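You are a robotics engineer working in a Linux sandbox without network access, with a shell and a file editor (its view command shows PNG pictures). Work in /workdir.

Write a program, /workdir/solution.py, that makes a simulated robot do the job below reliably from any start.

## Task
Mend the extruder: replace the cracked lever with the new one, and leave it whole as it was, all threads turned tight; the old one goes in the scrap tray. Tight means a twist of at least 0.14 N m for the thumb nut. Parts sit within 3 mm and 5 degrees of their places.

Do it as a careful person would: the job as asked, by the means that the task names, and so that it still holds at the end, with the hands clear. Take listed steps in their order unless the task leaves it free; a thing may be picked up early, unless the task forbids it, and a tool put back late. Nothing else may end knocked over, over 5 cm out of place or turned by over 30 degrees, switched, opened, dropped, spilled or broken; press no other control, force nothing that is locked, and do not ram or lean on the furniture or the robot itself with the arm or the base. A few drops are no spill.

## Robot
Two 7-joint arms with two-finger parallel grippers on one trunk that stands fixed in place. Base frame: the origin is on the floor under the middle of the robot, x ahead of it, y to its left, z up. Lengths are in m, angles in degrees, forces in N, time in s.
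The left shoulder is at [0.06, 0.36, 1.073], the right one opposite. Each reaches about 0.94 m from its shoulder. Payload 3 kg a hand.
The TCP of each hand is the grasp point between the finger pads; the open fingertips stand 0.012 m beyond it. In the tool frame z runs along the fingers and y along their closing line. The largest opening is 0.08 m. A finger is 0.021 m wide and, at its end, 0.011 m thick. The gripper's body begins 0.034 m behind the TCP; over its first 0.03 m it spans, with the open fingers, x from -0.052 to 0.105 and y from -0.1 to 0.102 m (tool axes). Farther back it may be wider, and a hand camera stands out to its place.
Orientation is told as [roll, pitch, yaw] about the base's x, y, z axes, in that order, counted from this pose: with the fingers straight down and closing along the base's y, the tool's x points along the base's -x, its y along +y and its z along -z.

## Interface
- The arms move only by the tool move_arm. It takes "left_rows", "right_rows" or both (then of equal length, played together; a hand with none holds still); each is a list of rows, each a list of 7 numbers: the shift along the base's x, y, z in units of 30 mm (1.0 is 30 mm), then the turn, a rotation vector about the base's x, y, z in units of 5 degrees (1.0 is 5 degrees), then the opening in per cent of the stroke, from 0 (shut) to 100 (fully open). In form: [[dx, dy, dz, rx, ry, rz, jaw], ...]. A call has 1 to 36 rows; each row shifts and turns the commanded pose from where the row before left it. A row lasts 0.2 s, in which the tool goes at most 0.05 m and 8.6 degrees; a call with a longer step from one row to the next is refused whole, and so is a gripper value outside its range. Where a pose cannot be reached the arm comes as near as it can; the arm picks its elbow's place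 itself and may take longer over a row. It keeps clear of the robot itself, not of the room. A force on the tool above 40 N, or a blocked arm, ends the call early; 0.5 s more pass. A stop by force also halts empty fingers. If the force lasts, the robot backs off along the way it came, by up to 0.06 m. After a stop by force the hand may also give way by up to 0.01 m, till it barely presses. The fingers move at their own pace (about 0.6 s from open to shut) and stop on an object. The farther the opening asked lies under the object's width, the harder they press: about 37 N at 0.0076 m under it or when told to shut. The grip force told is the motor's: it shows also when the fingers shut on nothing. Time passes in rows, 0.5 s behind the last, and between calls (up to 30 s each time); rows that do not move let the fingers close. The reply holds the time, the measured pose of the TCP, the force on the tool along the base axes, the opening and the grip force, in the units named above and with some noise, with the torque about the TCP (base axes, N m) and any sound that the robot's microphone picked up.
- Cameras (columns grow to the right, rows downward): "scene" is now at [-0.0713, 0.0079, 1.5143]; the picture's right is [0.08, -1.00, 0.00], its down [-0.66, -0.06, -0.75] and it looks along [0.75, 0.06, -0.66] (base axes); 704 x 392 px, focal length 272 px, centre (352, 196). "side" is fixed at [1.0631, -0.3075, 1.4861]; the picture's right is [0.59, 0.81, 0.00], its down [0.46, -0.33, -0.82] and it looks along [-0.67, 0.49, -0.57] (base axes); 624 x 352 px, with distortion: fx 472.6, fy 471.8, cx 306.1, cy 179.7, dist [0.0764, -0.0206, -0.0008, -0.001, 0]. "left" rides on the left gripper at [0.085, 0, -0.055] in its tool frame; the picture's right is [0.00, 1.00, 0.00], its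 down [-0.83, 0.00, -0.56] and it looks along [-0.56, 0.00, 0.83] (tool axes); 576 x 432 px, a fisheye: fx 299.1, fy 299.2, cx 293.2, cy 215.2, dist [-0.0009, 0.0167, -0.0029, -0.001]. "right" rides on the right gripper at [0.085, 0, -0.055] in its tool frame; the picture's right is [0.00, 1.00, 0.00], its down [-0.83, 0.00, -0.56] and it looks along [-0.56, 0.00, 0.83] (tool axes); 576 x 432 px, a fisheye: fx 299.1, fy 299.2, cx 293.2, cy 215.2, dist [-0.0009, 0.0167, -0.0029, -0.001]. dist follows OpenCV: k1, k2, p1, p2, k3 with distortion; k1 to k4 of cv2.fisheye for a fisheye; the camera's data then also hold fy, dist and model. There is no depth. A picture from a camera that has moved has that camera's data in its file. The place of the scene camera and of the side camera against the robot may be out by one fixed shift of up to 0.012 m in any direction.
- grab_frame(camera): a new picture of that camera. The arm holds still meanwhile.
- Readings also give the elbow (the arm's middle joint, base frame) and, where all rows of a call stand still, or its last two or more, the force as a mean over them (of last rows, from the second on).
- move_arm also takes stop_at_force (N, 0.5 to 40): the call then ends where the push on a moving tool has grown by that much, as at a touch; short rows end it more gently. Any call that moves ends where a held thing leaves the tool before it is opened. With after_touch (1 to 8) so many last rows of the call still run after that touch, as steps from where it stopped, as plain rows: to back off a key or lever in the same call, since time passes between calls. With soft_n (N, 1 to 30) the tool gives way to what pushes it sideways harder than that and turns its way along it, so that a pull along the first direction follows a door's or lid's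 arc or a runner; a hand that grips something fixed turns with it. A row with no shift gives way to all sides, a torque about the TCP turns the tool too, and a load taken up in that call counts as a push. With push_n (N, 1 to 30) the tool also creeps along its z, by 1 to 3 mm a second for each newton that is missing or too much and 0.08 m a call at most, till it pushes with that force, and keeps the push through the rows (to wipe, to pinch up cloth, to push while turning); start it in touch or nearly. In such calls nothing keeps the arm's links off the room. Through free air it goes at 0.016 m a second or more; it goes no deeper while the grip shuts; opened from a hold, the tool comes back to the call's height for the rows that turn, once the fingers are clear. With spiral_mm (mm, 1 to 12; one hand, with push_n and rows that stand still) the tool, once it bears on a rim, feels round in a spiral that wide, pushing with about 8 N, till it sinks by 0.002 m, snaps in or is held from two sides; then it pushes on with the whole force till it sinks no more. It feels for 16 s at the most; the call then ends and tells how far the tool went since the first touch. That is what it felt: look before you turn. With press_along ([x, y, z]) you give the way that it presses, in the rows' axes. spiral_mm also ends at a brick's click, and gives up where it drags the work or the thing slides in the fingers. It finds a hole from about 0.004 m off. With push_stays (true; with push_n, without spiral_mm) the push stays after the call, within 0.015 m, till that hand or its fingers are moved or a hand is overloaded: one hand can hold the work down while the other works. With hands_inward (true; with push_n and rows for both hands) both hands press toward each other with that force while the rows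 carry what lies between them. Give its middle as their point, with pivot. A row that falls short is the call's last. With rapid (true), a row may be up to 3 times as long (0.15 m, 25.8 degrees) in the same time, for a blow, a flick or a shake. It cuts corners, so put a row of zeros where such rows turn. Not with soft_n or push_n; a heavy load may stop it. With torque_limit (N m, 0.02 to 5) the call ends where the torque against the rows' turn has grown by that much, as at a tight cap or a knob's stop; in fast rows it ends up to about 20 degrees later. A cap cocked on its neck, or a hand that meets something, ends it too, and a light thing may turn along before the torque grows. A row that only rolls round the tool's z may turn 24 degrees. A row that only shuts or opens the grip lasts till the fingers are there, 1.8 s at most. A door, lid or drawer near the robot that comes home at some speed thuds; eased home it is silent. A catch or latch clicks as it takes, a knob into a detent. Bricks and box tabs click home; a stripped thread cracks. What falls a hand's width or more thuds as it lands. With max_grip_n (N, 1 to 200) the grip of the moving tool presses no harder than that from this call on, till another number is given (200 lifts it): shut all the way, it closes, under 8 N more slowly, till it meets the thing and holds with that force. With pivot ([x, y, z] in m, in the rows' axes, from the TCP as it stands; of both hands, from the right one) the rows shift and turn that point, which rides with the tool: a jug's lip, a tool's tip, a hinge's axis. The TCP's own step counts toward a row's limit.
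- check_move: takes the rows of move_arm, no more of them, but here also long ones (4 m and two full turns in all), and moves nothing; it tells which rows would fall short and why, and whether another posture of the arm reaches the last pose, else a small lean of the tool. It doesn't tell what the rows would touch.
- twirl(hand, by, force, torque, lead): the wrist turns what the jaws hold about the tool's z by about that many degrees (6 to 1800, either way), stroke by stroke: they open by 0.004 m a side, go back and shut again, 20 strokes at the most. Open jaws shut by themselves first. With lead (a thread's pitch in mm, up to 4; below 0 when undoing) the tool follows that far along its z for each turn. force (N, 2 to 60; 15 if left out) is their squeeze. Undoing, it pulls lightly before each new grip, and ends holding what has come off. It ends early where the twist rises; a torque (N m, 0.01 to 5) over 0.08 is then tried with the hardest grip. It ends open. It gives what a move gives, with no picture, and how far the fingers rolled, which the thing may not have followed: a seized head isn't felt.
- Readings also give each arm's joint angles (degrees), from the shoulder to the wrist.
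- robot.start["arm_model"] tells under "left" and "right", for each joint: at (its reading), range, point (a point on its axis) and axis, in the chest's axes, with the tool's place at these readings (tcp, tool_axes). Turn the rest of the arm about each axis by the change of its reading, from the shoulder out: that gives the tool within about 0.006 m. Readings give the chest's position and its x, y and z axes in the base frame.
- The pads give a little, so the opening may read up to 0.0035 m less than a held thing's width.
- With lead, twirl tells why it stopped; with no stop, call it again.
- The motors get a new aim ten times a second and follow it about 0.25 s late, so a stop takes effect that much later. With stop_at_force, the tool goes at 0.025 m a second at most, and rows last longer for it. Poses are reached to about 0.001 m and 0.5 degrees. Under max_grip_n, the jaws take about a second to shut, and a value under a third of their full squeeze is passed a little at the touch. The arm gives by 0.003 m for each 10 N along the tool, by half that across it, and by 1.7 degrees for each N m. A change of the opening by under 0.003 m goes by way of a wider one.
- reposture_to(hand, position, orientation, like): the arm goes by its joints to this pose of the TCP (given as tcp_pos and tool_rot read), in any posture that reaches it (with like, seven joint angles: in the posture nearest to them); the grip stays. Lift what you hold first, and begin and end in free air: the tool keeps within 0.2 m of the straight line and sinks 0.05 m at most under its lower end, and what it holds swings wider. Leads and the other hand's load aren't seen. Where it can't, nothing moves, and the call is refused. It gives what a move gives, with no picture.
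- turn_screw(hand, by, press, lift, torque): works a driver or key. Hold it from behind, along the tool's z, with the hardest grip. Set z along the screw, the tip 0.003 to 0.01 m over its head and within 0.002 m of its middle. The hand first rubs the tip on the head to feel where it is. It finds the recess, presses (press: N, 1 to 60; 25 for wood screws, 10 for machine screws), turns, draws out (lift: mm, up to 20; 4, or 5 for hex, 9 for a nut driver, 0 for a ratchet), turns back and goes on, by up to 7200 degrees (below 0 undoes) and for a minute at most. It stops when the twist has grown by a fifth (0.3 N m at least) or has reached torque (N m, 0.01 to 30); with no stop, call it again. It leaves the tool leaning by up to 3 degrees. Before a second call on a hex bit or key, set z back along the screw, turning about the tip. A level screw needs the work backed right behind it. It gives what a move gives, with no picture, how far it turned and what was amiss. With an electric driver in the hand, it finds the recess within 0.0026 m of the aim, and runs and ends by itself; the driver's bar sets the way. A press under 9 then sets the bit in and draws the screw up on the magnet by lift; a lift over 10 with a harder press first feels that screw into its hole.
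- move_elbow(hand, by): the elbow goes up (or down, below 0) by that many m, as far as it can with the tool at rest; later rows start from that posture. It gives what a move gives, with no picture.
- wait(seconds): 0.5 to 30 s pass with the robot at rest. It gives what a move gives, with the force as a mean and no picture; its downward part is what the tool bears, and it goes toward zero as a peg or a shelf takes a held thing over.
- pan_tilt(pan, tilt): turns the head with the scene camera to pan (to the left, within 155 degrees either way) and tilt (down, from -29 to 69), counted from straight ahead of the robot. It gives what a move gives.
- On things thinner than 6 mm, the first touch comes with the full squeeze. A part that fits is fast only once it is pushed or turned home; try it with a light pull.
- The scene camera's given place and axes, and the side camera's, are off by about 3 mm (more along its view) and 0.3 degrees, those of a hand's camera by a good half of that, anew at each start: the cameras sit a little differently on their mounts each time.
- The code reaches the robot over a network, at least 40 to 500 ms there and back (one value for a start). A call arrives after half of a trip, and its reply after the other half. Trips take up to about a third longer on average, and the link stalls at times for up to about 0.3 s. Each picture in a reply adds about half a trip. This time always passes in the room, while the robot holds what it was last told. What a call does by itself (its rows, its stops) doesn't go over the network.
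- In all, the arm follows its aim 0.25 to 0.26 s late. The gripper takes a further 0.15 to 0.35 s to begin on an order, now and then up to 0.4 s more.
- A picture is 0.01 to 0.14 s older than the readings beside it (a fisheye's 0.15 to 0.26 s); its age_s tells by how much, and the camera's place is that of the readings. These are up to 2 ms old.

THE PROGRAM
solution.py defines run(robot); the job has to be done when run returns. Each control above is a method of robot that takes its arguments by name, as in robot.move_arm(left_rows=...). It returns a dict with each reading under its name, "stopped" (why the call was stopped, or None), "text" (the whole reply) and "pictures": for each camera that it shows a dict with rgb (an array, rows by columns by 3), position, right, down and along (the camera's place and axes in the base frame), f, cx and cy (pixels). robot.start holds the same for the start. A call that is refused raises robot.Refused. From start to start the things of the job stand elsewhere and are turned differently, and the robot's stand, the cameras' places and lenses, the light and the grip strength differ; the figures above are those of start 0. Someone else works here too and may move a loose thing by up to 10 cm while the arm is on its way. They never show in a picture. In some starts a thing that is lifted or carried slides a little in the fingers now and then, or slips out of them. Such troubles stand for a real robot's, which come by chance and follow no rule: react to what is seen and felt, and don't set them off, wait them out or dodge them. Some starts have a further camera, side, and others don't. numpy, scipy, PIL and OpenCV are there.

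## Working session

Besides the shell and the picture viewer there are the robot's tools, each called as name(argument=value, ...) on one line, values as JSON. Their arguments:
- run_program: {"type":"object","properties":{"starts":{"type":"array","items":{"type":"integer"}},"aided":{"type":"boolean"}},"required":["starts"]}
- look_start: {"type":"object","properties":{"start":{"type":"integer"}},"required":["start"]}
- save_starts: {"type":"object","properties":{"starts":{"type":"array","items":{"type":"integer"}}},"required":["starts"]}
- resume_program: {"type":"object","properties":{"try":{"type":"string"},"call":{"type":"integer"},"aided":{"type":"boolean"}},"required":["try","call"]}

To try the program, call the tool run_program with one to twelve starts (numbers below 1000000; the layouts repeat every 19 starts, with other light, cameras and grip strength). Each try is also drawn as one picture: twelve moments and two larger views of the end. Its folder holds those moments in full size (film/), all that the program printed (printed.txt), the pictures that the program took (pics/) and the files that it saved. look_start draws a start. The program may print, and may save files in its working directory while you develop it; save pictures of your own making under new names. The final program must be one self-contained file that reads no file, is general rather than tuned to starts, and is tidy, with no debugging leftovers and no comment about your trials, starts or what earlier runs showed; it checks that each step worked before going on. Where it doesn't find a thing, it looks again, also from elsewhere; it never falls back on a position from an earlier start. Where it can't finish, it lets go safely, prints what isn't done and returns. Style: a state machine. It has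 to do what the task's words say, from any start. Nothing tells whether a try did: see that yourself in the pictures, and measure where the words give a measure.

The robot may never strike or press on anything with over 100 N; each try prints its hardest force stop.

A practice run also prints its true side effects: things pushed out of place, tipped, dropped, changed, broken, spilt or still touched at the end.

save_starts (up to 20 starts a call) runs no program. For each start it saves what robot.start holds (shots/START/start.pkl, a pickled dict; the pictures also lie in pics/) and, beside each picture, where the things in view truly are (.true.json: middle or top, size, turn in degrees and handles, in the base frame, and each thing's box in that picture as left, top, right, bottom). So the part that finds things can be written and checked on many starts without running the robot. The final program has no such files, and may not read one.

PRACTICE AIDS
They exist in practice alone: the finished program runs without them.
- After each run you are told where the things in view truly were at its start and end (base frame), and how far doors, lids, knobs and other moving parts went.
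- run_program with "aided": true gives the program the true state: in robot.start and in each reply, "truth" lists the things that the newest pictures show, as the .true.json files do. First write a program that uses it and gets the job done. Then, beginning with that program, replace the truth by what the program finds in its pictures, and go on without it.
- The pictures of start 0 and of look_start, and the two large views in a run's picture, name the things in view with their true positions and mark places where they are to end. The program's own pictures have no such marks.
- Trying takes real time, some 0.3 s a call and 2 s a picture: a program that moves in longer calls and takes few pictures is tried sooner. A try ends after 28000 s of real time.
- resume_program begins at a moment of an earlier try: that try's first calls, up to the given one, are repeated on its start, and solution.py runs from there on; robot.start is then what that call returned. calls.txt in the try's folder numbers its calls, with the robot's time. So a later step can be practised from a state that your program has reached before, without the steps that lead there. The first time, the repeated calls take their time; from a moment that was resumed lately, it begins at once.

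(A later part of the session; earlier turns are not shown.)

```bash
cd /workdir && cat src/60_worker.py
```

```text
# ---------------------------------------------------------------------------
# Looking, taking, putting and turning
# ---------------------------------------------------------------------------

SURE = 0.58
GUARD, TOUCH = 6.0, 2.0
FEELING = [(0, 0), (0, 0)] + [(radius * math.cos(turn), radius * math.sin(turn))
                              for radius, turns in ((1.0 * MM, (0, 2, 4, 1, 3, 5)),) for turn in np.array(turns) * np.pi / 3]

# The views for calibrating: the wrist's angle, the tool's lean and the cover's distance beyond the TCP.
CLOSE_VIEWS = ((-160, (0, 0, 0), 0.058), (-105, (20, 0, 0), 0.08), (-50, (0, 20, 0), 0.07),
               (5, (-20, 0, 0), 0.08), (55, (0, 0, 0), 0.058))

NUT_GRIP, NUT_OPENING, LEAD, THREAD_LENGTH = 14 * MM, 25.5 * MM, 0.8 * MM, 3.3 * MM
LONGEST_STROKE, RUNNING_SQUEEZE = 290, 18
SEATING_TWIST, WANTED_TWIST = 0.1, 0.2


class Worker:
    """The two arms at the bench. One works at a time while the other stands aside."""

    def __init__(self, robot):
        self.arms = [Arm(robot, side) for side in ("left", "right")]
        self.arm = self.bench = None
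        self.failures = collections.Counter()

    @property
    def load(self):
        return next((part for part in self.bench.parts if part.arm), None) if self.bench else None

    # -- Getting about --------------------------------------------------------

    def use(self, arm):
        if arm is not self.arm:
            self.rise()
            for other in self.arms:
                if other is not arm:
                    other.park()
            self.arm = arm
        if self.bench and not arm.calibrated:
            self.calibrate()

    def arm_costs(self, part):
        if self.load:
            return {self.arm: 0}
        return {arm: 0.7 * (arm is not self.arm) + 0.7 * (not arm.calibrated) + self.failures[arm, part]
                for arm in self.arms}

    def clear_height(self, tool):
        """The TCP's height at which a hand so turned passes over the extruder with its load."""
        hanging = apply(tool @ HAND_AXES, corners_of(HAND_BODY + finger_shape(round(self.arm.opening / MM))))
        if self.load:
            hanging = np.vstack([hanging, apply(tool @ self.load.held, corners_of(self.load.shape))])
        return self.bench.level + TRAVEL_HEIGHT + max(0, tool[2, 3] - hanging[:, 2].min() - 0.02)

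    def rise(self, height=0):
        if self.arm and self.bench:
            here = self.arm.tool
            missing = max(height, self.clear_height(here)) - here[2, 3]
            if missing > 4 * MM:
                self.arm.go(raised(here, missing))

    def travel(self, target):
        """Goes up, across and down to a pose."""
        arm, height = self.arm, self.clear_height(target)
        if apart(arm.tool, target) > 0.012 or angle_between(arm.tool, target) > 12:
            self.rise(height)
            arm.raise_elbow()
            arm.go(raised(target, max(0, height - target[2, 3])))
            if target[2, 3] >= height:
                return
        arm.go(target, step=0.015)

    # -- Looking --------------------------------------------------------------

    def viewpoint(self, arm, point, offset, lean=(0, 0, 0), wrist=None):
        """The easiest tool pose that has a point at about this offset from the TCP, and its cost."""
        offsets = np.array(offset) - [(0, 0, 0), (0.06, 0, 0), (0.12, 0, 0)]
        tools = np.array([[flat(*point, yaw) @ FINGERS_DOWN @ pose(turn=lean) @ flat(*-offset)
                           for yaw in range(0, 360, 10)] for offset in offsets])
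        costs = arm.strain(tools) + np.abs(arm.posture(tools)[0] - (arm.wrist if wrist is None else wrist)) / 90
        costs += [[0], [3], [6]]
        return costs.min(), tools.reshape(-1, 4, 4)[costs.argmin()]

    def view(self, point, offset, lean=(0, 0, 0), wrist=None):
        """A picture of a point by the working arm, or None if it can't get there."""
        cost, tool = self.viewpoint(self.arm, point, offset, lean, wrist)
        if cost == np.inf:
            return None
        if not self.load:
            self.arm.opening = STROKE
        self.travel(tool)
        return self.arm.look()

    def view_by_any_arm(self, point, offset, wrist=None):
        costs = self.arm_costs(None)
        self.use(min(costs, key=lambda arm: 3 * costs[arm] + self.viewpoint(arm, point, offset)[0]))
        return self.view(point, offset, wrist=wrist)

    def calibrate(self):
        """Finds the working arm's camera mount, and the extruder's exact place, from views all round it."""
        arm, bench = self.arm, self.bench
        top = apply(bench.extruder, (0, 0, 0.07))
        views = CLOSE_VIEWS if arm.wrist < WRIST_MIDDLE else CLOSE_VIEWS[::-1]
        pictures = [self.view(top, (0.02, 0, distance), lean, wrist) for wrist, lean, distance in views]
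        pictures = [picture for picture in pictures if picture]
        shape = FRAME + [piece.shifted(*part.seat) for part in bench.parts if part.seat for piece in part.shape]
        known = any(other.calibrated for other in self.arms)
        place, quality = calibrate(arm, pictures, shape, bench.extruder, 0.3 if known else 6) if pictures else (None, 0)
        if len(pictures) < 3 or quality < SURE:
            raise Setback(f"the {arm.side} camera does not show the extruder clearly")
        arm.calibrated = True
        bench.put_extruder(place)

    def survey(self):
        """Looks at the bench from three sides for the loose things and for bare wood."""
        bench = self.bench
        wrists = (-170, -57, 55) if self.arm.wrist < WRIST_MIDDLE else (55, -57, -170)
        pictures = [self.view(bench.extruder[:3, 3], (-0.02, 0, 0.23), wrist=wrist) for wrist in wrists]
        pictures = [picture for picture in pictures if picture]
        for part in bench.parts:
            if part.lost:
                guesses = [place for picture in pictures for place, _ in bench.candidates(part, picture)[:2]]
                self.recognise(part, pictures, guesses)
        for picture in pictures:
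            bench.note_wood(picture)

    def recognise(self, part, pictures, guesses, spread=(4, 4, 0.3, 0.3, 0.3, 5)):
        """Takes the best of the guesses as the part's place if the pictures bear it out."""
        fits = [fit(pictures, part.shape, guess, self.bench.scene(part), spread) for guess in guesses]
        place, quality = max(fits, key=lambda entry: entry[1], default=(None, 0))
        if quality > SURE:
            part.lies_at(place, part.seat)
        return quality > SURE

    def sight(self, part, picture):
        """Looks for a part where it was, then in all of a close picture. It is lost if it isn't there."""
        if not self.recognise(part, [picture], [part.place]):
            part.seat = None
            near = [place for place, _ in self.bench.candidates(part, picture) if apart(place, picture.camera) < 0.17]
            part.lost = not self.recognise(part, [picture], near[:2])
        return not part.lost

    def hunt(self, part):
        """Looks for a lost part from place to place and checks each likely one from close by."""
        bench, refuted = self.bench, []
        last = bench.extruder[:3, 3] if part.rest is None else np.r_[part.centre[:2], bench.level]
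        around = [apply(bench.extruder, (*spot, 0)) for spot in disc(0, 0, 0.17, 6)]
        for index, point in enumerate([last, last] + sorted(around, key=lambda spot: np.linalg.norm(spot - last))):
            wrist = WRIST_MIDDLE + math.copysign(100, WRIST_MIDDLE - self.arm.wrist) if index == 1 else None
            picture = self.view_by_any_arm(point, (0, 0, 0.2), wrist)
            for place, quality in bench.candidates(part, picture)[:3] if picture else ():
                if quality > 0.4 and all(apart(place, other) > 0.02 for other in refuted):
                    refuted.append(place)
                    part.rest = place
                    close = self.view_by_any_arm(part.centre, (0.04, 0, 0.125))
                    if close and self.sight(part, close):
                        return
        raise Setback(f"the {part.name} is nowhere to be seen")

    def check_hold(self, part):
        """Feels and looks how a part sits in the fingers. Gives the picture."""
        arm = self.arm
        picture = arm.look()
        if not self.holds(part.width):
            raise Setback(f"the {part.name} has slipped out")

        def fitted(slide, spread):
            return fit([picture], part.shape, arm.tool @ slide @ part.held, self.bench.scene(part), spread,
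                       arm.tool, (10, 6, 3, 2, 2))

        place, quality = fitted(np.eye(4), (3, 0.3, 0.5, 0.3, 0.5, 0.5))
        for pitch in (0, 10, -10, 25, -25, 45, -45):
            slid, better = fitted(pose(turn=(0, pitch, 0)), (4, 0.3, 4, 0.5, 6, 0.7))
            if better > quality + 0.08:
                place, quality = slid, better
            if quality > SURE:
                break
        if quality > 0.4:
            part.held = inverse(arm.tool) @ place
        return picture

    # -- Taking and putting ---------------------------------------------------

    def holds(self, width):
        return -2.8 * MM < self.arm.gap - width < 1.8 * MM

    def take(self, part, move):
        """Looks at a part from just above and lifts it, unless it no longer lies as planned."""
        self.use(move.arm)
        arm, grip, planned = self.arm, move.grip, part.place
        arm.opening = grip.opening
        self.travel(raised(planned @ grip.tool, HOVER))
        if not self.sight(part, arm.look()):
            return
        target = part.place @ grip.tool
        if apart(target, planned @ grip.tool) > 6 * MM or angle_between(planned, part.place) > 10:
            return
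        if apart(target, arm.tool) > 1.5 * MM or angle_between(target, arm.tool) > 2:
            arm.go(raised(target, HOVER))
        arm.go(target, step=0.005, stop_at_force=GUARD)
        arm.align((0, 0, 0), target[:3, 3], 0.6 * MM)
        ahead, _, below = apply(inverse(arm.tool), target[:3, 3])
        arm.set_fingers(0)
        if not self.holds(grip.width):
            arm.set_fingers(grip.opening)
            raise Setback(f"the fingers missed the {part.name}")
        seat, part.seat = part.seat, None
        part.arm, part.held, part.width = arm, flat(ahead, 0, below) @ grip.held, grip.width
        if arm.shift(0.02 * UP, step=0.003 if seat else 0.005, stop_at_force=2 * GUARD):
            if self.holds(part.width):
                arm.shift((target[2, 3] - arm.tool[2, 3]) * UP, step=0.002, stop_at_force=GUARD)
                self.let_go(part, part.place, seat)
            raise Setback(f"the {part.name} did not come up")

    def let_go(self, part, place, seat=None):
        """Opens the fingers and rises to where the camera shows the part well."""
        self.arm.set_fingers(part.width + RELEASE)
        part.lies_at(place, seat)
        self.arm.shift(HOVER * UP, step=0.008)

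    def hover(self, part, place, height):
        """Carries a part to above a place and looks at it there. Gives no picture if it has slid by much."""
        planned = part.held
        self.travel(raised(place, height) @ inverse(planned))
        picture = self.check_hold(part)
        slid = np.linalg.norm((inverse(planned) - inverse(part.held))[:3, 3])
        return picture if slid < 2.5 * MM and angle_between(planned, part.held) < 4 else None

    def put(self, part, place):
        """Sets a hovering part down and sees that it lies there."""
        arm = self.arm
        touched = arm.play(arm.path_to(raised(place, 5 * MM) @ inverse(part.held), 0.004), stop_at_force=TOUCH)
        touched = touched or arm.shift(-0.01 * UP, step=1.2 * MM, stop_at_force=TOUCH)
        if not self.holds(part.width):
            raise Setback(f"the {part.name} has slipped out")
        if not touched or part.place[2, 3] - place[2, 3] > 5 * MM:
            self.bench.rule_out(part.centre)
            raise Setback(f"the {part.name} does not come to rest there")
        self.let_go(part, flat(*(part.place - place)[:2, 3], 0) @ place)
        self.sight(part, arm.look())

    def height_over(self, part, place):
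        return (apply(part.place, part.key) - apply(place, part.key))[2]

    def lower_onto(self, part, place, depth):
        """Centres a part just over its pins and lowers it till it is that near its place or gets no further."""
        arm, height = self.arm, np.inf
        arm.go(raised(place, part.entry + 3 * MM) @ inverse(part.held), step=0.004, stop_at_force=GUARD)
        arm.align(apply(part.held, part.key), apply(place, part.key), 0.3 * MM)
        while True:
            before, height = height, self.height_over(part, place)
            if height < depth or before - height < 0.7 * MM:
                return
            if not arm.shift(-(height + 1.5 * MM) * UP, step=1.2 * MM, stop_at_force=TOUCH):
                return

    def insert(self, part, seat):
        """Feels a hovering part onto its pins, lets go and sees that it sits."""
        place = self.bench.seat_place(seat)
        for x, y in FEELING:
            self.lower_onto(part, flat(x, y, 0) @ place, 1.2 * MM)
            self.check_hold(part)
            if self.height_over(part, place) < 3.5 * MM:
                self.let_go(part, place, seat)
                return self.confirm_seated(part, [self.arm.look()])
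            self.arm.shift((part.entry + 4 * MM - self.height_over(part, place)) * UP, step=0.004)
        raise Setback(f"the {part.name} does not go onto its pins")

    def confirm_seated(self, part, pictures):
        place = self.bench.seat_place(part.seat) @ flat(0, 0, 0, yaw_of(part.place) - yaw_of(self.bench.extruder))
        found, quality = fit(pictures, part.shape, place, self.bench.scene(part), (2, 2, 2, 2, 2, 3))
        off = np.linalg.norm(apply(found, part.middle) - apply(place, part.middle))
        if quality < SURE - 0.1 or off > 2.5 * MM or lean_of(found) > 4:
            part.lies_at(found)
            raise Setback(f"the {part.name} is not in its seat")

    # -- Turning nuts ---------------------------------------------------------

    def reach_for_nut(self, nut, way):
        """Brings the open fingers round a nut on its stud, square to its flats and wound up for a stroke."""
        seat = self.bench.seat_place(nut.seat)
        tools = nut.place @ np.array([flat(0, 0, NUT_GRIP, yaw) for yaw in range(0, 360, 36)]) @ FINGERS_DOWN
        costs = self.arm_costs(nut)
        self.use(min(costs, key=lambda arm: costs[arm] + np.sort(arm.strain(raised(tools, 0.04)))[3]))
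        arm = self.arm
        tool = tools[np.argmin(arm.strain(tools) + way * arm.sense * arm.posture(tools)[0] / 50)]
        tool[:2, 3] = seat[:2, 3]
        arm.opening = NUT_OPENING + 2 * MM
        self.travel(raised(tool, 0.018))
        arm.align((0, 0, 0), seat[:3, 3], 1 * MM)
        arm.go(tool, step=0.005, stop_at_force=GUARD)

    def regrip(self, nut, way, squeeze=200, stroke=LONGEST_STROKE):
        """Opens, winds back by whole flats till there is room for a stroke, and grips the nut again."""
        arm = self.arm
        if arm.opening < NUT_OPENING:
            arm.set_fingers(NUT_OPENING)
        flats = min(arm.room(-way) // 36, math.ceil((stroke - arm.room(way)) / 36))
        if flats > 0 and arm.roll(-way * 36 * flats):
            raise Setback(arm.reply["stopped"])
        risen = np.clip(nut.turned / 360 * LEAD, 0, THREAD_LENGTH)
        error = self.bench.seat_place(nut.seat)[:3, 3] + (NUT_GRIP + risen) * UP - arm.tool[:3, 3]
        if np.linalg.norm(error) > 0.8 * MM:
            arm.shift(error)
        arm.set_fingers(0, squeeze)
        if not self.holds(NUT_HANDLES[0].width * MM):
            arm.set_fingers(NUT_OPENING)
            raise Setback("the fingers missed the thumb nut")

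    def stroke(self, nut, way, **options):
        """Turns a nut as far as the wrist goes. True if something stopped it."""
        before = self.arm.wrist
        stopped = self.arm.roll(way * min(self.arm.room(way), LONGEST_STROKE), **options)
        nut.turned += way * abs(self.arm.wrist - before)
        return stopped

    def unscrew(self, nut):
        """Turns a nut under a light pull till it comes off its stud."""
        self.reach_for_nut(nut, 1)
        arm, seat = self.arm, self.bench.seat_place(nut.seat)
        for _ in range(10):
            self.regrip(nut, 1)
            grip_height = arm.tool[2, 3] - seat[2, 3] - min(nut.turned / 360 * LEAD, THREAD_LENGTH)
            arm.shift(1.5 * MM * UP)
            self.stroke(nut, 1, rest=3)
            pulled = 1.5 * MM
            if arm.reply["stopped"] or arm.reading("mean force")[2] > -2:
                pulled += 3 * MM
                if arm.pull(3 * MM) < 2.5:
                    break
            arm.shift((0.6 * MM - pulled) * UP)
        else:
            arm.set_fingers(NUT_OPENING)
            raise Setback("the thumb nut does not come off")
        nut.seat, nut.tight, nut.arm, nut.width = None, False, arm, NUT_HANDLES[0].width * MM
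        nut.held = inverse(flat(0, 0, grip_height) @ FINGERS_DOWN)
        arm.shift(0.012 * UP, step=0.004)

    def start_thread(self, nut, seat):
        """Turns a hovering nut onto a stud till the thread holds against a pull."""
        arm, axis = self.arm, self.bench.seat_place(seat)[:3, 3]
        for x, y in FEELING:
            arm.roll(arm.room(1), STEEPEST_TURN, nut.place[:3, 3])
            self.lower_onto(nut, flat(*axis + (x, y, 0), yaw_of(nut.place)), THREAD_LENGTH + 1 * MM)
            arm.shift(-0.8 * MM * UP)
            nut.turned = THREAD_LENGTH / LEAD * 360
            self.stroke(nut, -1, step=STEEPEST_TURN, axis=nut.place[:3, 3], torque_limit=2 * SEATING_TWIST)
            if arm.pull(2.5 * MM) > 2.5:
                arm.shift(-2 * MM * UP)
                arm.set_fingers(NUT_OPENING)
                nut.lies_at(flat(*axis, yaw_of(nut.place)), seat)
                return
            arm.shift(0.008 * UP)
            self.check_hold(nut)
        raise Setback("the thumb nut does not take its thread")

    def tighten(self, nut):
        """Runs a nut down to its seat, then turns it on in small steps till the twist is enough."""
        arm = self.arm
        if apart(arm.tool, nut.place) > 2 * MM or arm.tool[2, 3] - nut.place[2, 3] > 0.02 or arm.tool[2, 2] > -0.9997:
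            self.reach_for_nut(nut, -1)
            arm = self.arm
        for _ in range(10):
            self.regrip(nut, -1, RUNNING_SQUEEZE)
            if self.stroke(nut, -1, torque_limit=SEATING_TWIST) and arm.twist(2) > SEATING_TWIST / 2:
                break
        nut.turned = 0
        self.regrip(nut, -1, stroke=90)
        for _ in range(11):
            arm.roll(-7)
            nut.tight = arm.twist(2) > WANTED_TWIST - 0.04 and arm.twist(5) > WANTED_TWIST
            if nut.tight:
                break
        nut.rest = flat(*nut.rest[:3, 3], lean_and_yaw(arm.tool)[1])
        arm.set_fingers(NUT_OPENING)
        arm.shift(HOVER * UP, step=0.008)
        if not nut.tight:
            raise Setback("the thumb nut does not get tight")
```

```bash
cd /workdir && cat src/70_job.py dev/hooks.py dev/build.sh
```

```text
# ---------------------------------------------------------------------------
# The job, as a state machine
# ---------------------------------------------------------------------------

class State(enum.Enum):
    FIND_EXTRUDER = "find the extruder"
    SURVEY = "look over the bench"
    UNDO_NUTS = "undo the thumb nuts"
    LIFT_COVER = "lift off the cover"
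    SCRAP_OLD_LEVER = "put the cracked lever in the scrap tray"
    FIT_NEW_LEVER = "fit the new lever"
    FIT_COVER = "refit the cover"
    FIT_NUTS = "tighten the thumb nuts"
    INSPECT = "inspect the work"
    RECOVER = "recover"
    WITHDRAW = "withdraw"
    DONE = "done"


MOST_SETBACKS, MOST_STEPS = 12, 60
NUT_LEAN, DIRECT_ENOUGH = 10, 4.5


class Job:
    """Each state does one checked step and names the next state, which may be itself."""

    def __init__(self, robot):
        self.robot, self.worker = robot, Worker(robot)
        self.bench = self.resumed = self.part = None
        self.setbacks, self.steps = collections.Counter(), collections.Counter()
        self.inspected = False

    def run(self):
        state = State.FIND_EXTRUDER
        while state is not State.DONE:
            self.steps[state] += 1
            try:
                following = getattr(self, state.name.lower())()
            except (Setback, self.robot.Refused) as setback:
                print(f"Setback ({state.value}): {setback}")
                self.setbacks[state] += 1
                self.worker.failures[self.worker.arm, self.part] += 0.5
                following = State.WITHDRAW if state is State.WITHDRAW else State.RECOVER
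                if state is not State.RECOVER:
                    self.resumed = state
            if self.setbacks[following] >= MOST_SETBACKS or self.steps[following] >= MOST_STEPS:
                following = State.DONE if following is State.WITHDRAW else State.WITHDRAW
            if following is not state:
                print(following.value.capitalize())
            state = following
        self.report()

    # -- States ---------------------------------------------------------------

    def find_extruder(self):
        worker = self.worker
        for picture in self.first_pictures():
            place, quality = extruder_in(picture)
            if quality > 0.7:
                self.bench = worker.bench = Bench(place)
                top = raised(place, TRAVEL_HEIGHT) @ FINGERS_DOWN
                worker.use(min(worker.arms, key=lambda arm: arm.posture(top)[1] + worker.failures[arm, None] / 5))
                return State.SURVEY
        raise Setback("the extruder is nowhere to be seen")

    def survey(self):
        self.worker.survey()
        return State.UNDO_NUTS

    def undo_nuts(self):
        nuts = [nut for nut in self.bench.nuts if nut.arm] + [nut for nut in self.bench.nuts if nut.seat]
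        if not nuts:
            return State.LIFT_COVER
        self.part = nut = nuts[0]
        if nut.seat:
            self.worker.unscrew(nut)
        else:
            self.set_aside(nut, self.over_studs(NUT_SEATS[:1]), NUT_LEAN)
        return State.UNDO_NUTS

    def lift_cover(self):
        self.part = cover = self.bench.cover
        if not (cover.arm or cover.seat or cover.lost):
            return State.SCRAP_OLD_LEVER
        self.set_aside(cover, [(0, self.bench.seat_place(COVER_SEAT))])
        return State.LIFT_COVER

    def scrap_old_lever(self):
        bench, worker = self.bench, self.worker
        self.part = lever = bench.old_lever
        if bench.in_tray(lever):
            return State.INSPECT if bench.new_lever.seat else State.FIT_NEW_LEVER
        if self.is_known(bench.tray) and self.is_known(lever):
            place = self.bring_towards(lever, bench.places_in_tray())
            picture = place is not None and worker.hover(lever, place, 0.035)
            planned = bench.tray.place
            if picture and worker.sight(bench.tray, picture) and apart(planned, bench.tray.place) < 4 * MM \
                    and angle_between(planned, bench.tray.place) < 5:
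                worker.put(lever, bench.tray.place @ inverse(planned) @ place)
        return State.SCRAP_OLD_LEVER

    def fit_new_lever(self):
        return State.FIT_COVER if self.fit(self.bench.new_lever, LEVER_SEAT) else State.FIT_NEW_LEVER

    def fit_cover(self):
        return State.FIT_NUTS if self.fit(self.bench.cover, COVER_SEAT) else State.FIT_COVER

    def fit_nuts(self):
        bench, worker = self.bench, self.worker
        nuts = sorted((nut for nut in bench.nuts if not nut.tight), key=lambda nut: (not nut.arm, not nut.seat, nut.lost))
        if not nuts:
            return State.INSPECT
        self.part = nut = nuts[0]
        if nut.seat:
            worker.tighten(nut)
        elif self.is_known(nut):
            seat = next(seat for seat in NUT_SEATS if not bench.in_seat(seat))
            place = self.bring_towards(nut, self.over_studs([seat]), NUT_LEAN)
            if place is not None and worker.hover(nut, place, 0):
                worker.start_thread(nut, seat)
        return State.FIT_NUTS

    def inspect(self):
        bench, worker = self.bench, self.worker
        self.part = None
        for part in (bench.tray, bench.old_lever):
            if not part.lost:
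                picture = worker.view_by_any_arm(bench.tray.centre, (0.03, 0, 0.13))
                part.lost = not (picture and worker.sight(part, picture))
        if not bench.in_tray(bench.old_lever):
            return State.SCRAP_OLD_LEVER
        top = apply(bench.extruder, (0, 0, 0.07))
        pictures = [worker.view_by_any_arm(top, (0.02, 0, 0.06), wrist) for wrist in (-120, 10)]
        for part in (bench.cover, *bench.nuts):
            worker.confirm_seated(part, pictures)
        self.inspected = True
        return State.WITHDRAW

    def recover(self):
        """Notes what has left the fingers and gets the hand into free air."""
        worker = self.worker
        part = worker.load
        if part and not worker.holds(part.width):
            part.lies_at(part.place)
            part.lost = True
        if worker.arm and worker.bench:
            if not worker.load and worker.arm.opening == 0:
                worker.arm.set_fingers(worker.arm.gap + RELEASE)
            worker.rise()
        if part and part.lost:
            worker.hunt(part)
        return self.resumed

    def withdraw(self):
        worker = self.worker
        if worker.load and worker.holds(worker.load.width) and self.steps[State.WITHDRAW] < 6:
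            self.set_aside(worker.load, None)
            return State.WITHDRAW
        worker.rise()
        if worker.arm:
            worker.arm.park()
        return State.DONE

    # -- Steps that several states share --------------------------------------

    def first_pictures(self):
        """The pictures that there are at the start, then new ones from places in front of the robot."""
        if not self.setbacks[State.FIND_EXTRUDER]:
            yield from (Picture(self.robot.start["pictures"][arm.side], arm) for arm in self.worker.arms)
        self.bench = self.worker.bench = None
        for arm in self.worker.arms:
            self.worker.use(arm)
            for x, y, yaw in ((0.42, -0.25, 0), (0.55, -0.3, 0), (0.45, -0.1, 30), (0.45, -0.1, -40)):
                arm.go(flat(*arm.shoulder + (x, y * arm.sense, 0.14), yaw * arm.sense) @ FINGERS_DOWN)
                yield arm.look()

    def is_known(self, part):
        """True if the part's place is known; else it is looked for."""
        if part.lost:
            self.worker.hunt(part)
            return False
        return True

    def over_studs(self, seats):
        return [(0, self.bench.seat_place(seat) @ flat(0, 0, 0.02, yaw)) for seat in seats for yaw in range(0, 360, 36)]

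    def planner(self, part):
        return Planner(self.bench, part, self.worker.arm_costs(part))

    def carry_out(self, part, move):
        """Takes the part or, if it is in the hand, sets it down as planned."""
        if move is None:
            raise Setback(f"there is no way to move the {part.name}")
        if not part.arm:
            self.worker.take(part, move)
        elif self.worker.hover(part, move.place, 0.025):
            self.worker.put(part, move.place)

    def set_aside(self, part, goals, most_lean=50):
        """One step of moving a part to a free place, if possible one from which it can go on to a goal."""
        if self.is_known(part):
            planner = self.planner(part)
            move = planner.stopover(goals, most_lean)[1] if goals else None
            self.carry_out(part, move or planner.direct(self.bench.free_places(part, planner.arms))[1])

    def bring_towards(self, part, goals, most_lean=50):
        """One step towards a goal. Gives the goal once the part is in the hand and can go right there."""
        planner = self.planner(part)
        cost, move = planner.direct(goals, most_lean=most_lean)
        if part.arm and move:
            return move.place
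        if cost > DIRECT_ENOUGH:
            detour, stopover = planner.stopover(goals, most_lean)
            move = stopover if detour < cost else move
        if move:
            self.carry_out(part, move)
        else:
            self.set_aside(part, None)
        return None

    def fit(self, part, seat):
        """One step of fitting a part. True once it sits."""
        self.part = part
        if not part.seat and self.is_known(part):
            place = self.bring_towards(part, [(0, self.bench.seat_place(seat))])
            if place is not None and self.worker.hover(part, place, part.entry + 0.012):
                self.worker.insert(part, seat)
        return bool(part.seat)

    def report(self):
        bench = self.bench
        undone = [state.value for state, done in (
            (State.SCRAP_OLD_LEVER, bench and bench.in_tray(bench.old_lever)),
            (State.FIT_NEW_LEVER, bench and bench.new_lever.seat),
            (State.FIT_COVER, bench and bench.new_lever.seat and bench.cover.seat),
            (State.FIT_NUTS, bench and all(nut.tight for nut in bench.nuts)),
            (State.INSPECT, self.inspected)) if not done]
        print("Not done: " + "; ".join(undone) if undone else "The extruder is mended.")


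def run(robot):
    Job(robot).run()


# ===== practice-only logging =====
import pickle as _pickle, sys as _sys, time as _time
np.set_printoptions(precision=2, suppress=True, linewidth=200)
_NAMES = ('thumb nut', 'extruder cover', 'new lever', 'cracked lever', 'scrap tray')
def _six(T): return np.r_[T[:3, 3] * 1000, Rotation.from_matrix(T[:3, :3]).as_rotvec(degrees=True)]
def _stack(skip=2, n=3):
    f, out = _sys._getframe(skip), []
    while f and len(out) < n:
        if f.f_code.co_name not in ('play', '<listcomp>', '<genexpr>', 'call', '<lambda>', 'fitted'): out.append(f.f_code.co_name)
        f = f.f_back
    return '<'.join(out)
class _Proxy:
    def __init__(s, robot, record=True):
        s.robot, s.start, s.Refused, s.n, s.truth = robot, robot.start, robot.Refused, 0, {}
        s.file = open('log.pkl', 'wb') if record else None
        s.save(('start', None, robot.start))
    def save(s, entry):
        if s.file:
            name, k, r = entry
            if isinstance(r, dict) and r.get('pictures'):
                r = dict(r); r['pictures'] = {c: {**p, 'rgb': cv2.imencode('.png', np.ascontiguousarray(p['rgb']))[1]} for c, p in r['pictures'].items()}
            _pickle.dump((name, k, r), s.file); s.file.flush()
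    def __getattr__(s, name):
        def call(**k):
            s.n += 1
            try: r = getattr(s.robot, name)(**k)
            except s.Refused as e:
                s.save((name, k, 'REFUSED ' + str(e))); print(f'#{s.n} REFUSED', name, _stack(), e); raise
            s.save((name, k, r))
            side = k.get('hand') or k.get('camera') or ('left' if 'left_rows' in k else 'right' if 'right_rows' in k else getattr(s, 'side', 'left'))
            s.side = side
            o = f'#{s.n} {r.get("time_s", "")} {side[0].upper()} {_stack()}'
            if name == 'move_arm':
                rows = np.array(k[side + '_rows']); o += f' n{len(rows)} d{rows[:, :3].sum(0) * 30} r{rows[:, 5].sum() * 5:.0f}'
            if side + '_tcp_pos' in r and (name != 'wait' or 'twist' in o):
                g = lambda q: r.get(side + '_' + q)
                o += f' | {np.array(g("tcp_pos")) * 1000} {g("tool_rot")} F{g("mean force") or g("wrist_force")} T{g("torque")[2]} g{g("finger_gap") * 1000:.1f}/{g("gripper_force"):.0f} j3 {g("joint angles")[2]:.0f} j7 {g("joint angles")[6]:.0f}'
            if r.get('stopped'): o += ' STOP ' + r['stopped'][:110]
            o += ''.join(' !' + l[:200] for l in r.get('text', '').split('\n') if 'reach' in l or 'sound' in l or 'heard' in l)
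            for t in r.get('truth') or []:
                if t['name'] in _NAMES and 'centre' in t:
                    v = (tuple(t['centre']), t['yaw'], t['tilt']); key = (t['name'], v)
                    if key not in s.truth and (name == 'grab_frame' or r.get('stopped')): o += f'\n      TRUE {t["name"]} {v}'; s.truth[key] = 1
            if name != 'wait' or 'twist' in o: print(o)
            return r
        return call
_fit, _calibrate, _direct, _stop = fit, calibrate, Planner.direct, Planner.stopover
def fit(pictures, shape, guess, scene, spread, axes=None, reaches=(8, 4, 2, 2)):
    place, q = _fit(pictures, shape, guess, scene, spread, axes, reaches); who = _stack()
    if not who.startswith(('extruder_in', 'candidates')):
        A = flat(*apply(guess, middle_of(shape))) if axes is None else axes
        print(f'   fit {who} {shape[0].colour} q {q:.2f} at {apply(place, middle_of(shape)) * 1000} yaw {yaw_of(place):.1f} lean {lean_of(place):.1f} moved {_six(inverse(A) @ place @ inverse(guess) @ A)}')
    return place, q
def calibrate(arm, pictures, shape, guess, spread):
    place, q = _calibrate(arm, pictures, shape, guess, spread)
    print(f'   calibrated {arm.side} q {q:.2f} mount {_six(arm.mount)} extruder {_six(place)} from {_six(guess)}'); return place, q
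def _told(f):
    def g(self, *a, **k):
        t = _time.process_time(); c, m = f(self, *a, **k)
        if _sys._getframe(1).f_code.co_name != 'stopover':
            if m: T = inverse(m.grip.held); l, y = lean_and_yaw(T)
            print(f'   plan {f.__name__} {self.part.name} {_time.process_time() - t:.1f}s cost {c:.1f}', m and f'{m.arm.side} grip {T[:3, 3] * 1000} lean {l} yaw {y:.0f} -> uv {apply(inverse(self.bench.extruder) @ m.place, self.part.middle) * 1000} {wrap(yaw_of(m.place) - yaw_of(self.bench.extruder)):.0f}')
        return c, m
    return g
Planner.direct, Planner.stopover = _told(_direct), _told(_stop)
_run = run
def run(robot):
    _run(_Proxy(robot))
#!/bin/bash
cd /workdir; cat src/*.py > solution.py
[ "$1" = dev ] && cat dev/hooks.py >> solution.py
[ -n "$2" ] && cat $2 >> solution.py
python3 -c "import ast;ast.parse(open('solution.py').read())" && wc -l solution.py
```

```bash
cd /workdir && dev/build.sh dev
```

```text
1663 solution.py
```

run_program(starts=[0], aided=true)

```text
start 0: the program ran to its end; ended at 920 s after 693 calls; force stops 0; side effects: none; picture: runs/009_start0/film.png
truly, at the start (base frame, m): new lever middle [0.526, -0.016, 0.906], turned -168.0 degrees; extruder cover middle [0.666, 0.083, 0.975], turned -135.0 degrees; thumb nut middle [0.676, 0.116, 0.979], turned -135.0 degrees; thumb nut middle [0.634, 0.074, 0.979], turned -135.0 degrees; cracked lever middle [0.663, 0.061, 0.96], turned -135.0 degrees; scrap tray top [0.617, -0.061, 0.904], turned -132.0 degrees; scrap tray middle [0.617, -0.061, 0.911], turned -132.0 degrees; cleaning cloth middle [0.796, -0.191, 0.901]; printed cube middle [0.831, -0.032, 0.91], turned 13.0 degrees
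truly, at the end (base frame, m): new lever middle [0.526, -0.016, 0.906], turned -168.0 degrees; extruder cover middle [0.83, 0.181, 0.908], turned -180.0 degrees; drive gear middle [0.663, 0.086, 0.96], turned -135.0 degrees; thumb nut middle [0.538, 0.055, 0.906], turned -138.0 degrees; thumb nut middle [0.767, 0.262, 0.906], turned -168.0 degrees; cracked lever middle [0.749, -0.011, 0.906], turned 150.0 degrees; scrap tray top [0.617, -0.061, 0.904], turned -132.0 degrees
truly, parts that move: glass cleaner bottle trigger turns from 0 (shut) to 20 (open) degrees: -0 at the start, -0 to -0 on the way, -0 at the end
ecognise<sight<scrap_old_lever red q 0.06 at [621.5  -56.37 908.7 ] yaw 32.3 lean 0.0 moved [-0.03 -0.03  0.   -0.    0.    0.72]
Withdraw
   plan direct cracked lever 0.0s cost 7.8 left grip [73.71 -0.19 13.07] lean [-0.04 -0.44  0.  ] yaw 0 -> uv [  6.93 126.09   6.  ] -75
#681 899.0 L go<rise<travel n2 d[ 0.    0.   77.68] r0 | [ 595.3  -84.6 1025.3] [0.3, -0.4, -131.2] F[1.2, -0.3, -1.4] T0.02 g9.7/38 j3 59 j7 -72
#682 901.6 L go<travel<hover n10 d[123.24  90.18  -0.32] r-79 | [ 718.1    4.4 1025.9] [-0.4, -0.5, 150.1] F[0.4, -0.3, -0.5] T0.02 g9.7/37 j3 63 j7 -163
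#683 903.4 L go<travel<hover n6 d[  0.44   1.18 -87.85] r-0 | [719.4   6.4 939.4] [-0.1, -0.2, 149.7] F[0.7, -0.2, 0.3] T-0.02 g9.7/37 j3 61 j7 -160
#685  L look<check_hold<hover
      TRUE cracked lever ((0.751, -0.01, 0.931), 150.0, 1)
   fit check_hold<hover<carry_out yellow q 0.76 at [751.26 -10.25 931.25] yaw 149.8 lean 0.2 moved [ 0.19  0.01 -0.02  0.03 -0.08 -0.08]
   fit check_hold<hover<carry_out yellow q 0.75 at [751.23 -10.23 931.49] yaw 149.8 lean 0.3 moved [ 0.21  0.02 -0.49  0.09 -0.46 -0.09]
#686 906.6 L put<carry_out<set_aside n6 d[ -0.92  -0.42 -20.18] r0 | [717.3   5.3 917. ] [0.1, -0.6, 149.7] F[-0.4, -0.6, 0.2] T0.01 g9.7/37 j3 60 j7 -160
#687 908.4 L shift<put<carry_out n9 d[  0.   0. -10.] r0 | [717.6   4.7 914.2] [0.1, -0.5, 149.7] F[-0.2, -0.6, 1.2] T-0.04 g9.7/37 j3 60 j7 -160 STOP stopped in row 6 (left hand): the force on the tool changed by as much as was asked; the commanded pose now li
      TRUE cracked lever ((0.749, -0.011, 0.907), 150.0, 1)
#688 909.5 L shift<set_fingers<let_go n1 d[0. 0. 0.] r0 | [717.6   4.8 914.2] [0.1, -0.5, 149.7] F[0.05, -0.33, 0.26] T0.04 g16.6/0 j3 60 j7 -160
#689 910.9 L shift<let_go<put n4 d[ 0.  0. 28.] r0 | [717.9   4.9 941.8] [0.1, -0.5, 149.7] F[-0.7, -0.3, -0.1] T-0.03 g16.6/0 j3 61 j7 -161
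#691  L look<put<carry_out
      TRUE cracked lever ((0.749, -0.011, 0.906), 150.0, 0)
   fit recognise<sight<put yellow q 0.79 at [749.37 -11.17 906.01] yaw 149.8 lean 0.0 moved [-0.04  0.6   0.04 -0.03 -0.02 -0.23]
#692 913.6 L go<rise<withdraw n3 d[ 0.    0.   83.08] r0 | [ 717.     4.3 1025.3] [0.2, -0.5, 149.7] F[0.7, -0.1, -0.4] T0.0 g16.6/0 j3 62 j7 -163
#693 920.2 L go<park<withdraw n26 d[-327.   395.8  227.6] r210 | [ 390.3  398.3 1253.1] [0.1, 0.1, 0.3] F[-0.4, -0.3, 0.4] T-0.03 g16.6/0 j3 148 j7 23
Done
Not done: put the cracked lever in the scrap tray; fit the new lever; refit the cover; tighten the thumb nuts; inspect the work
```

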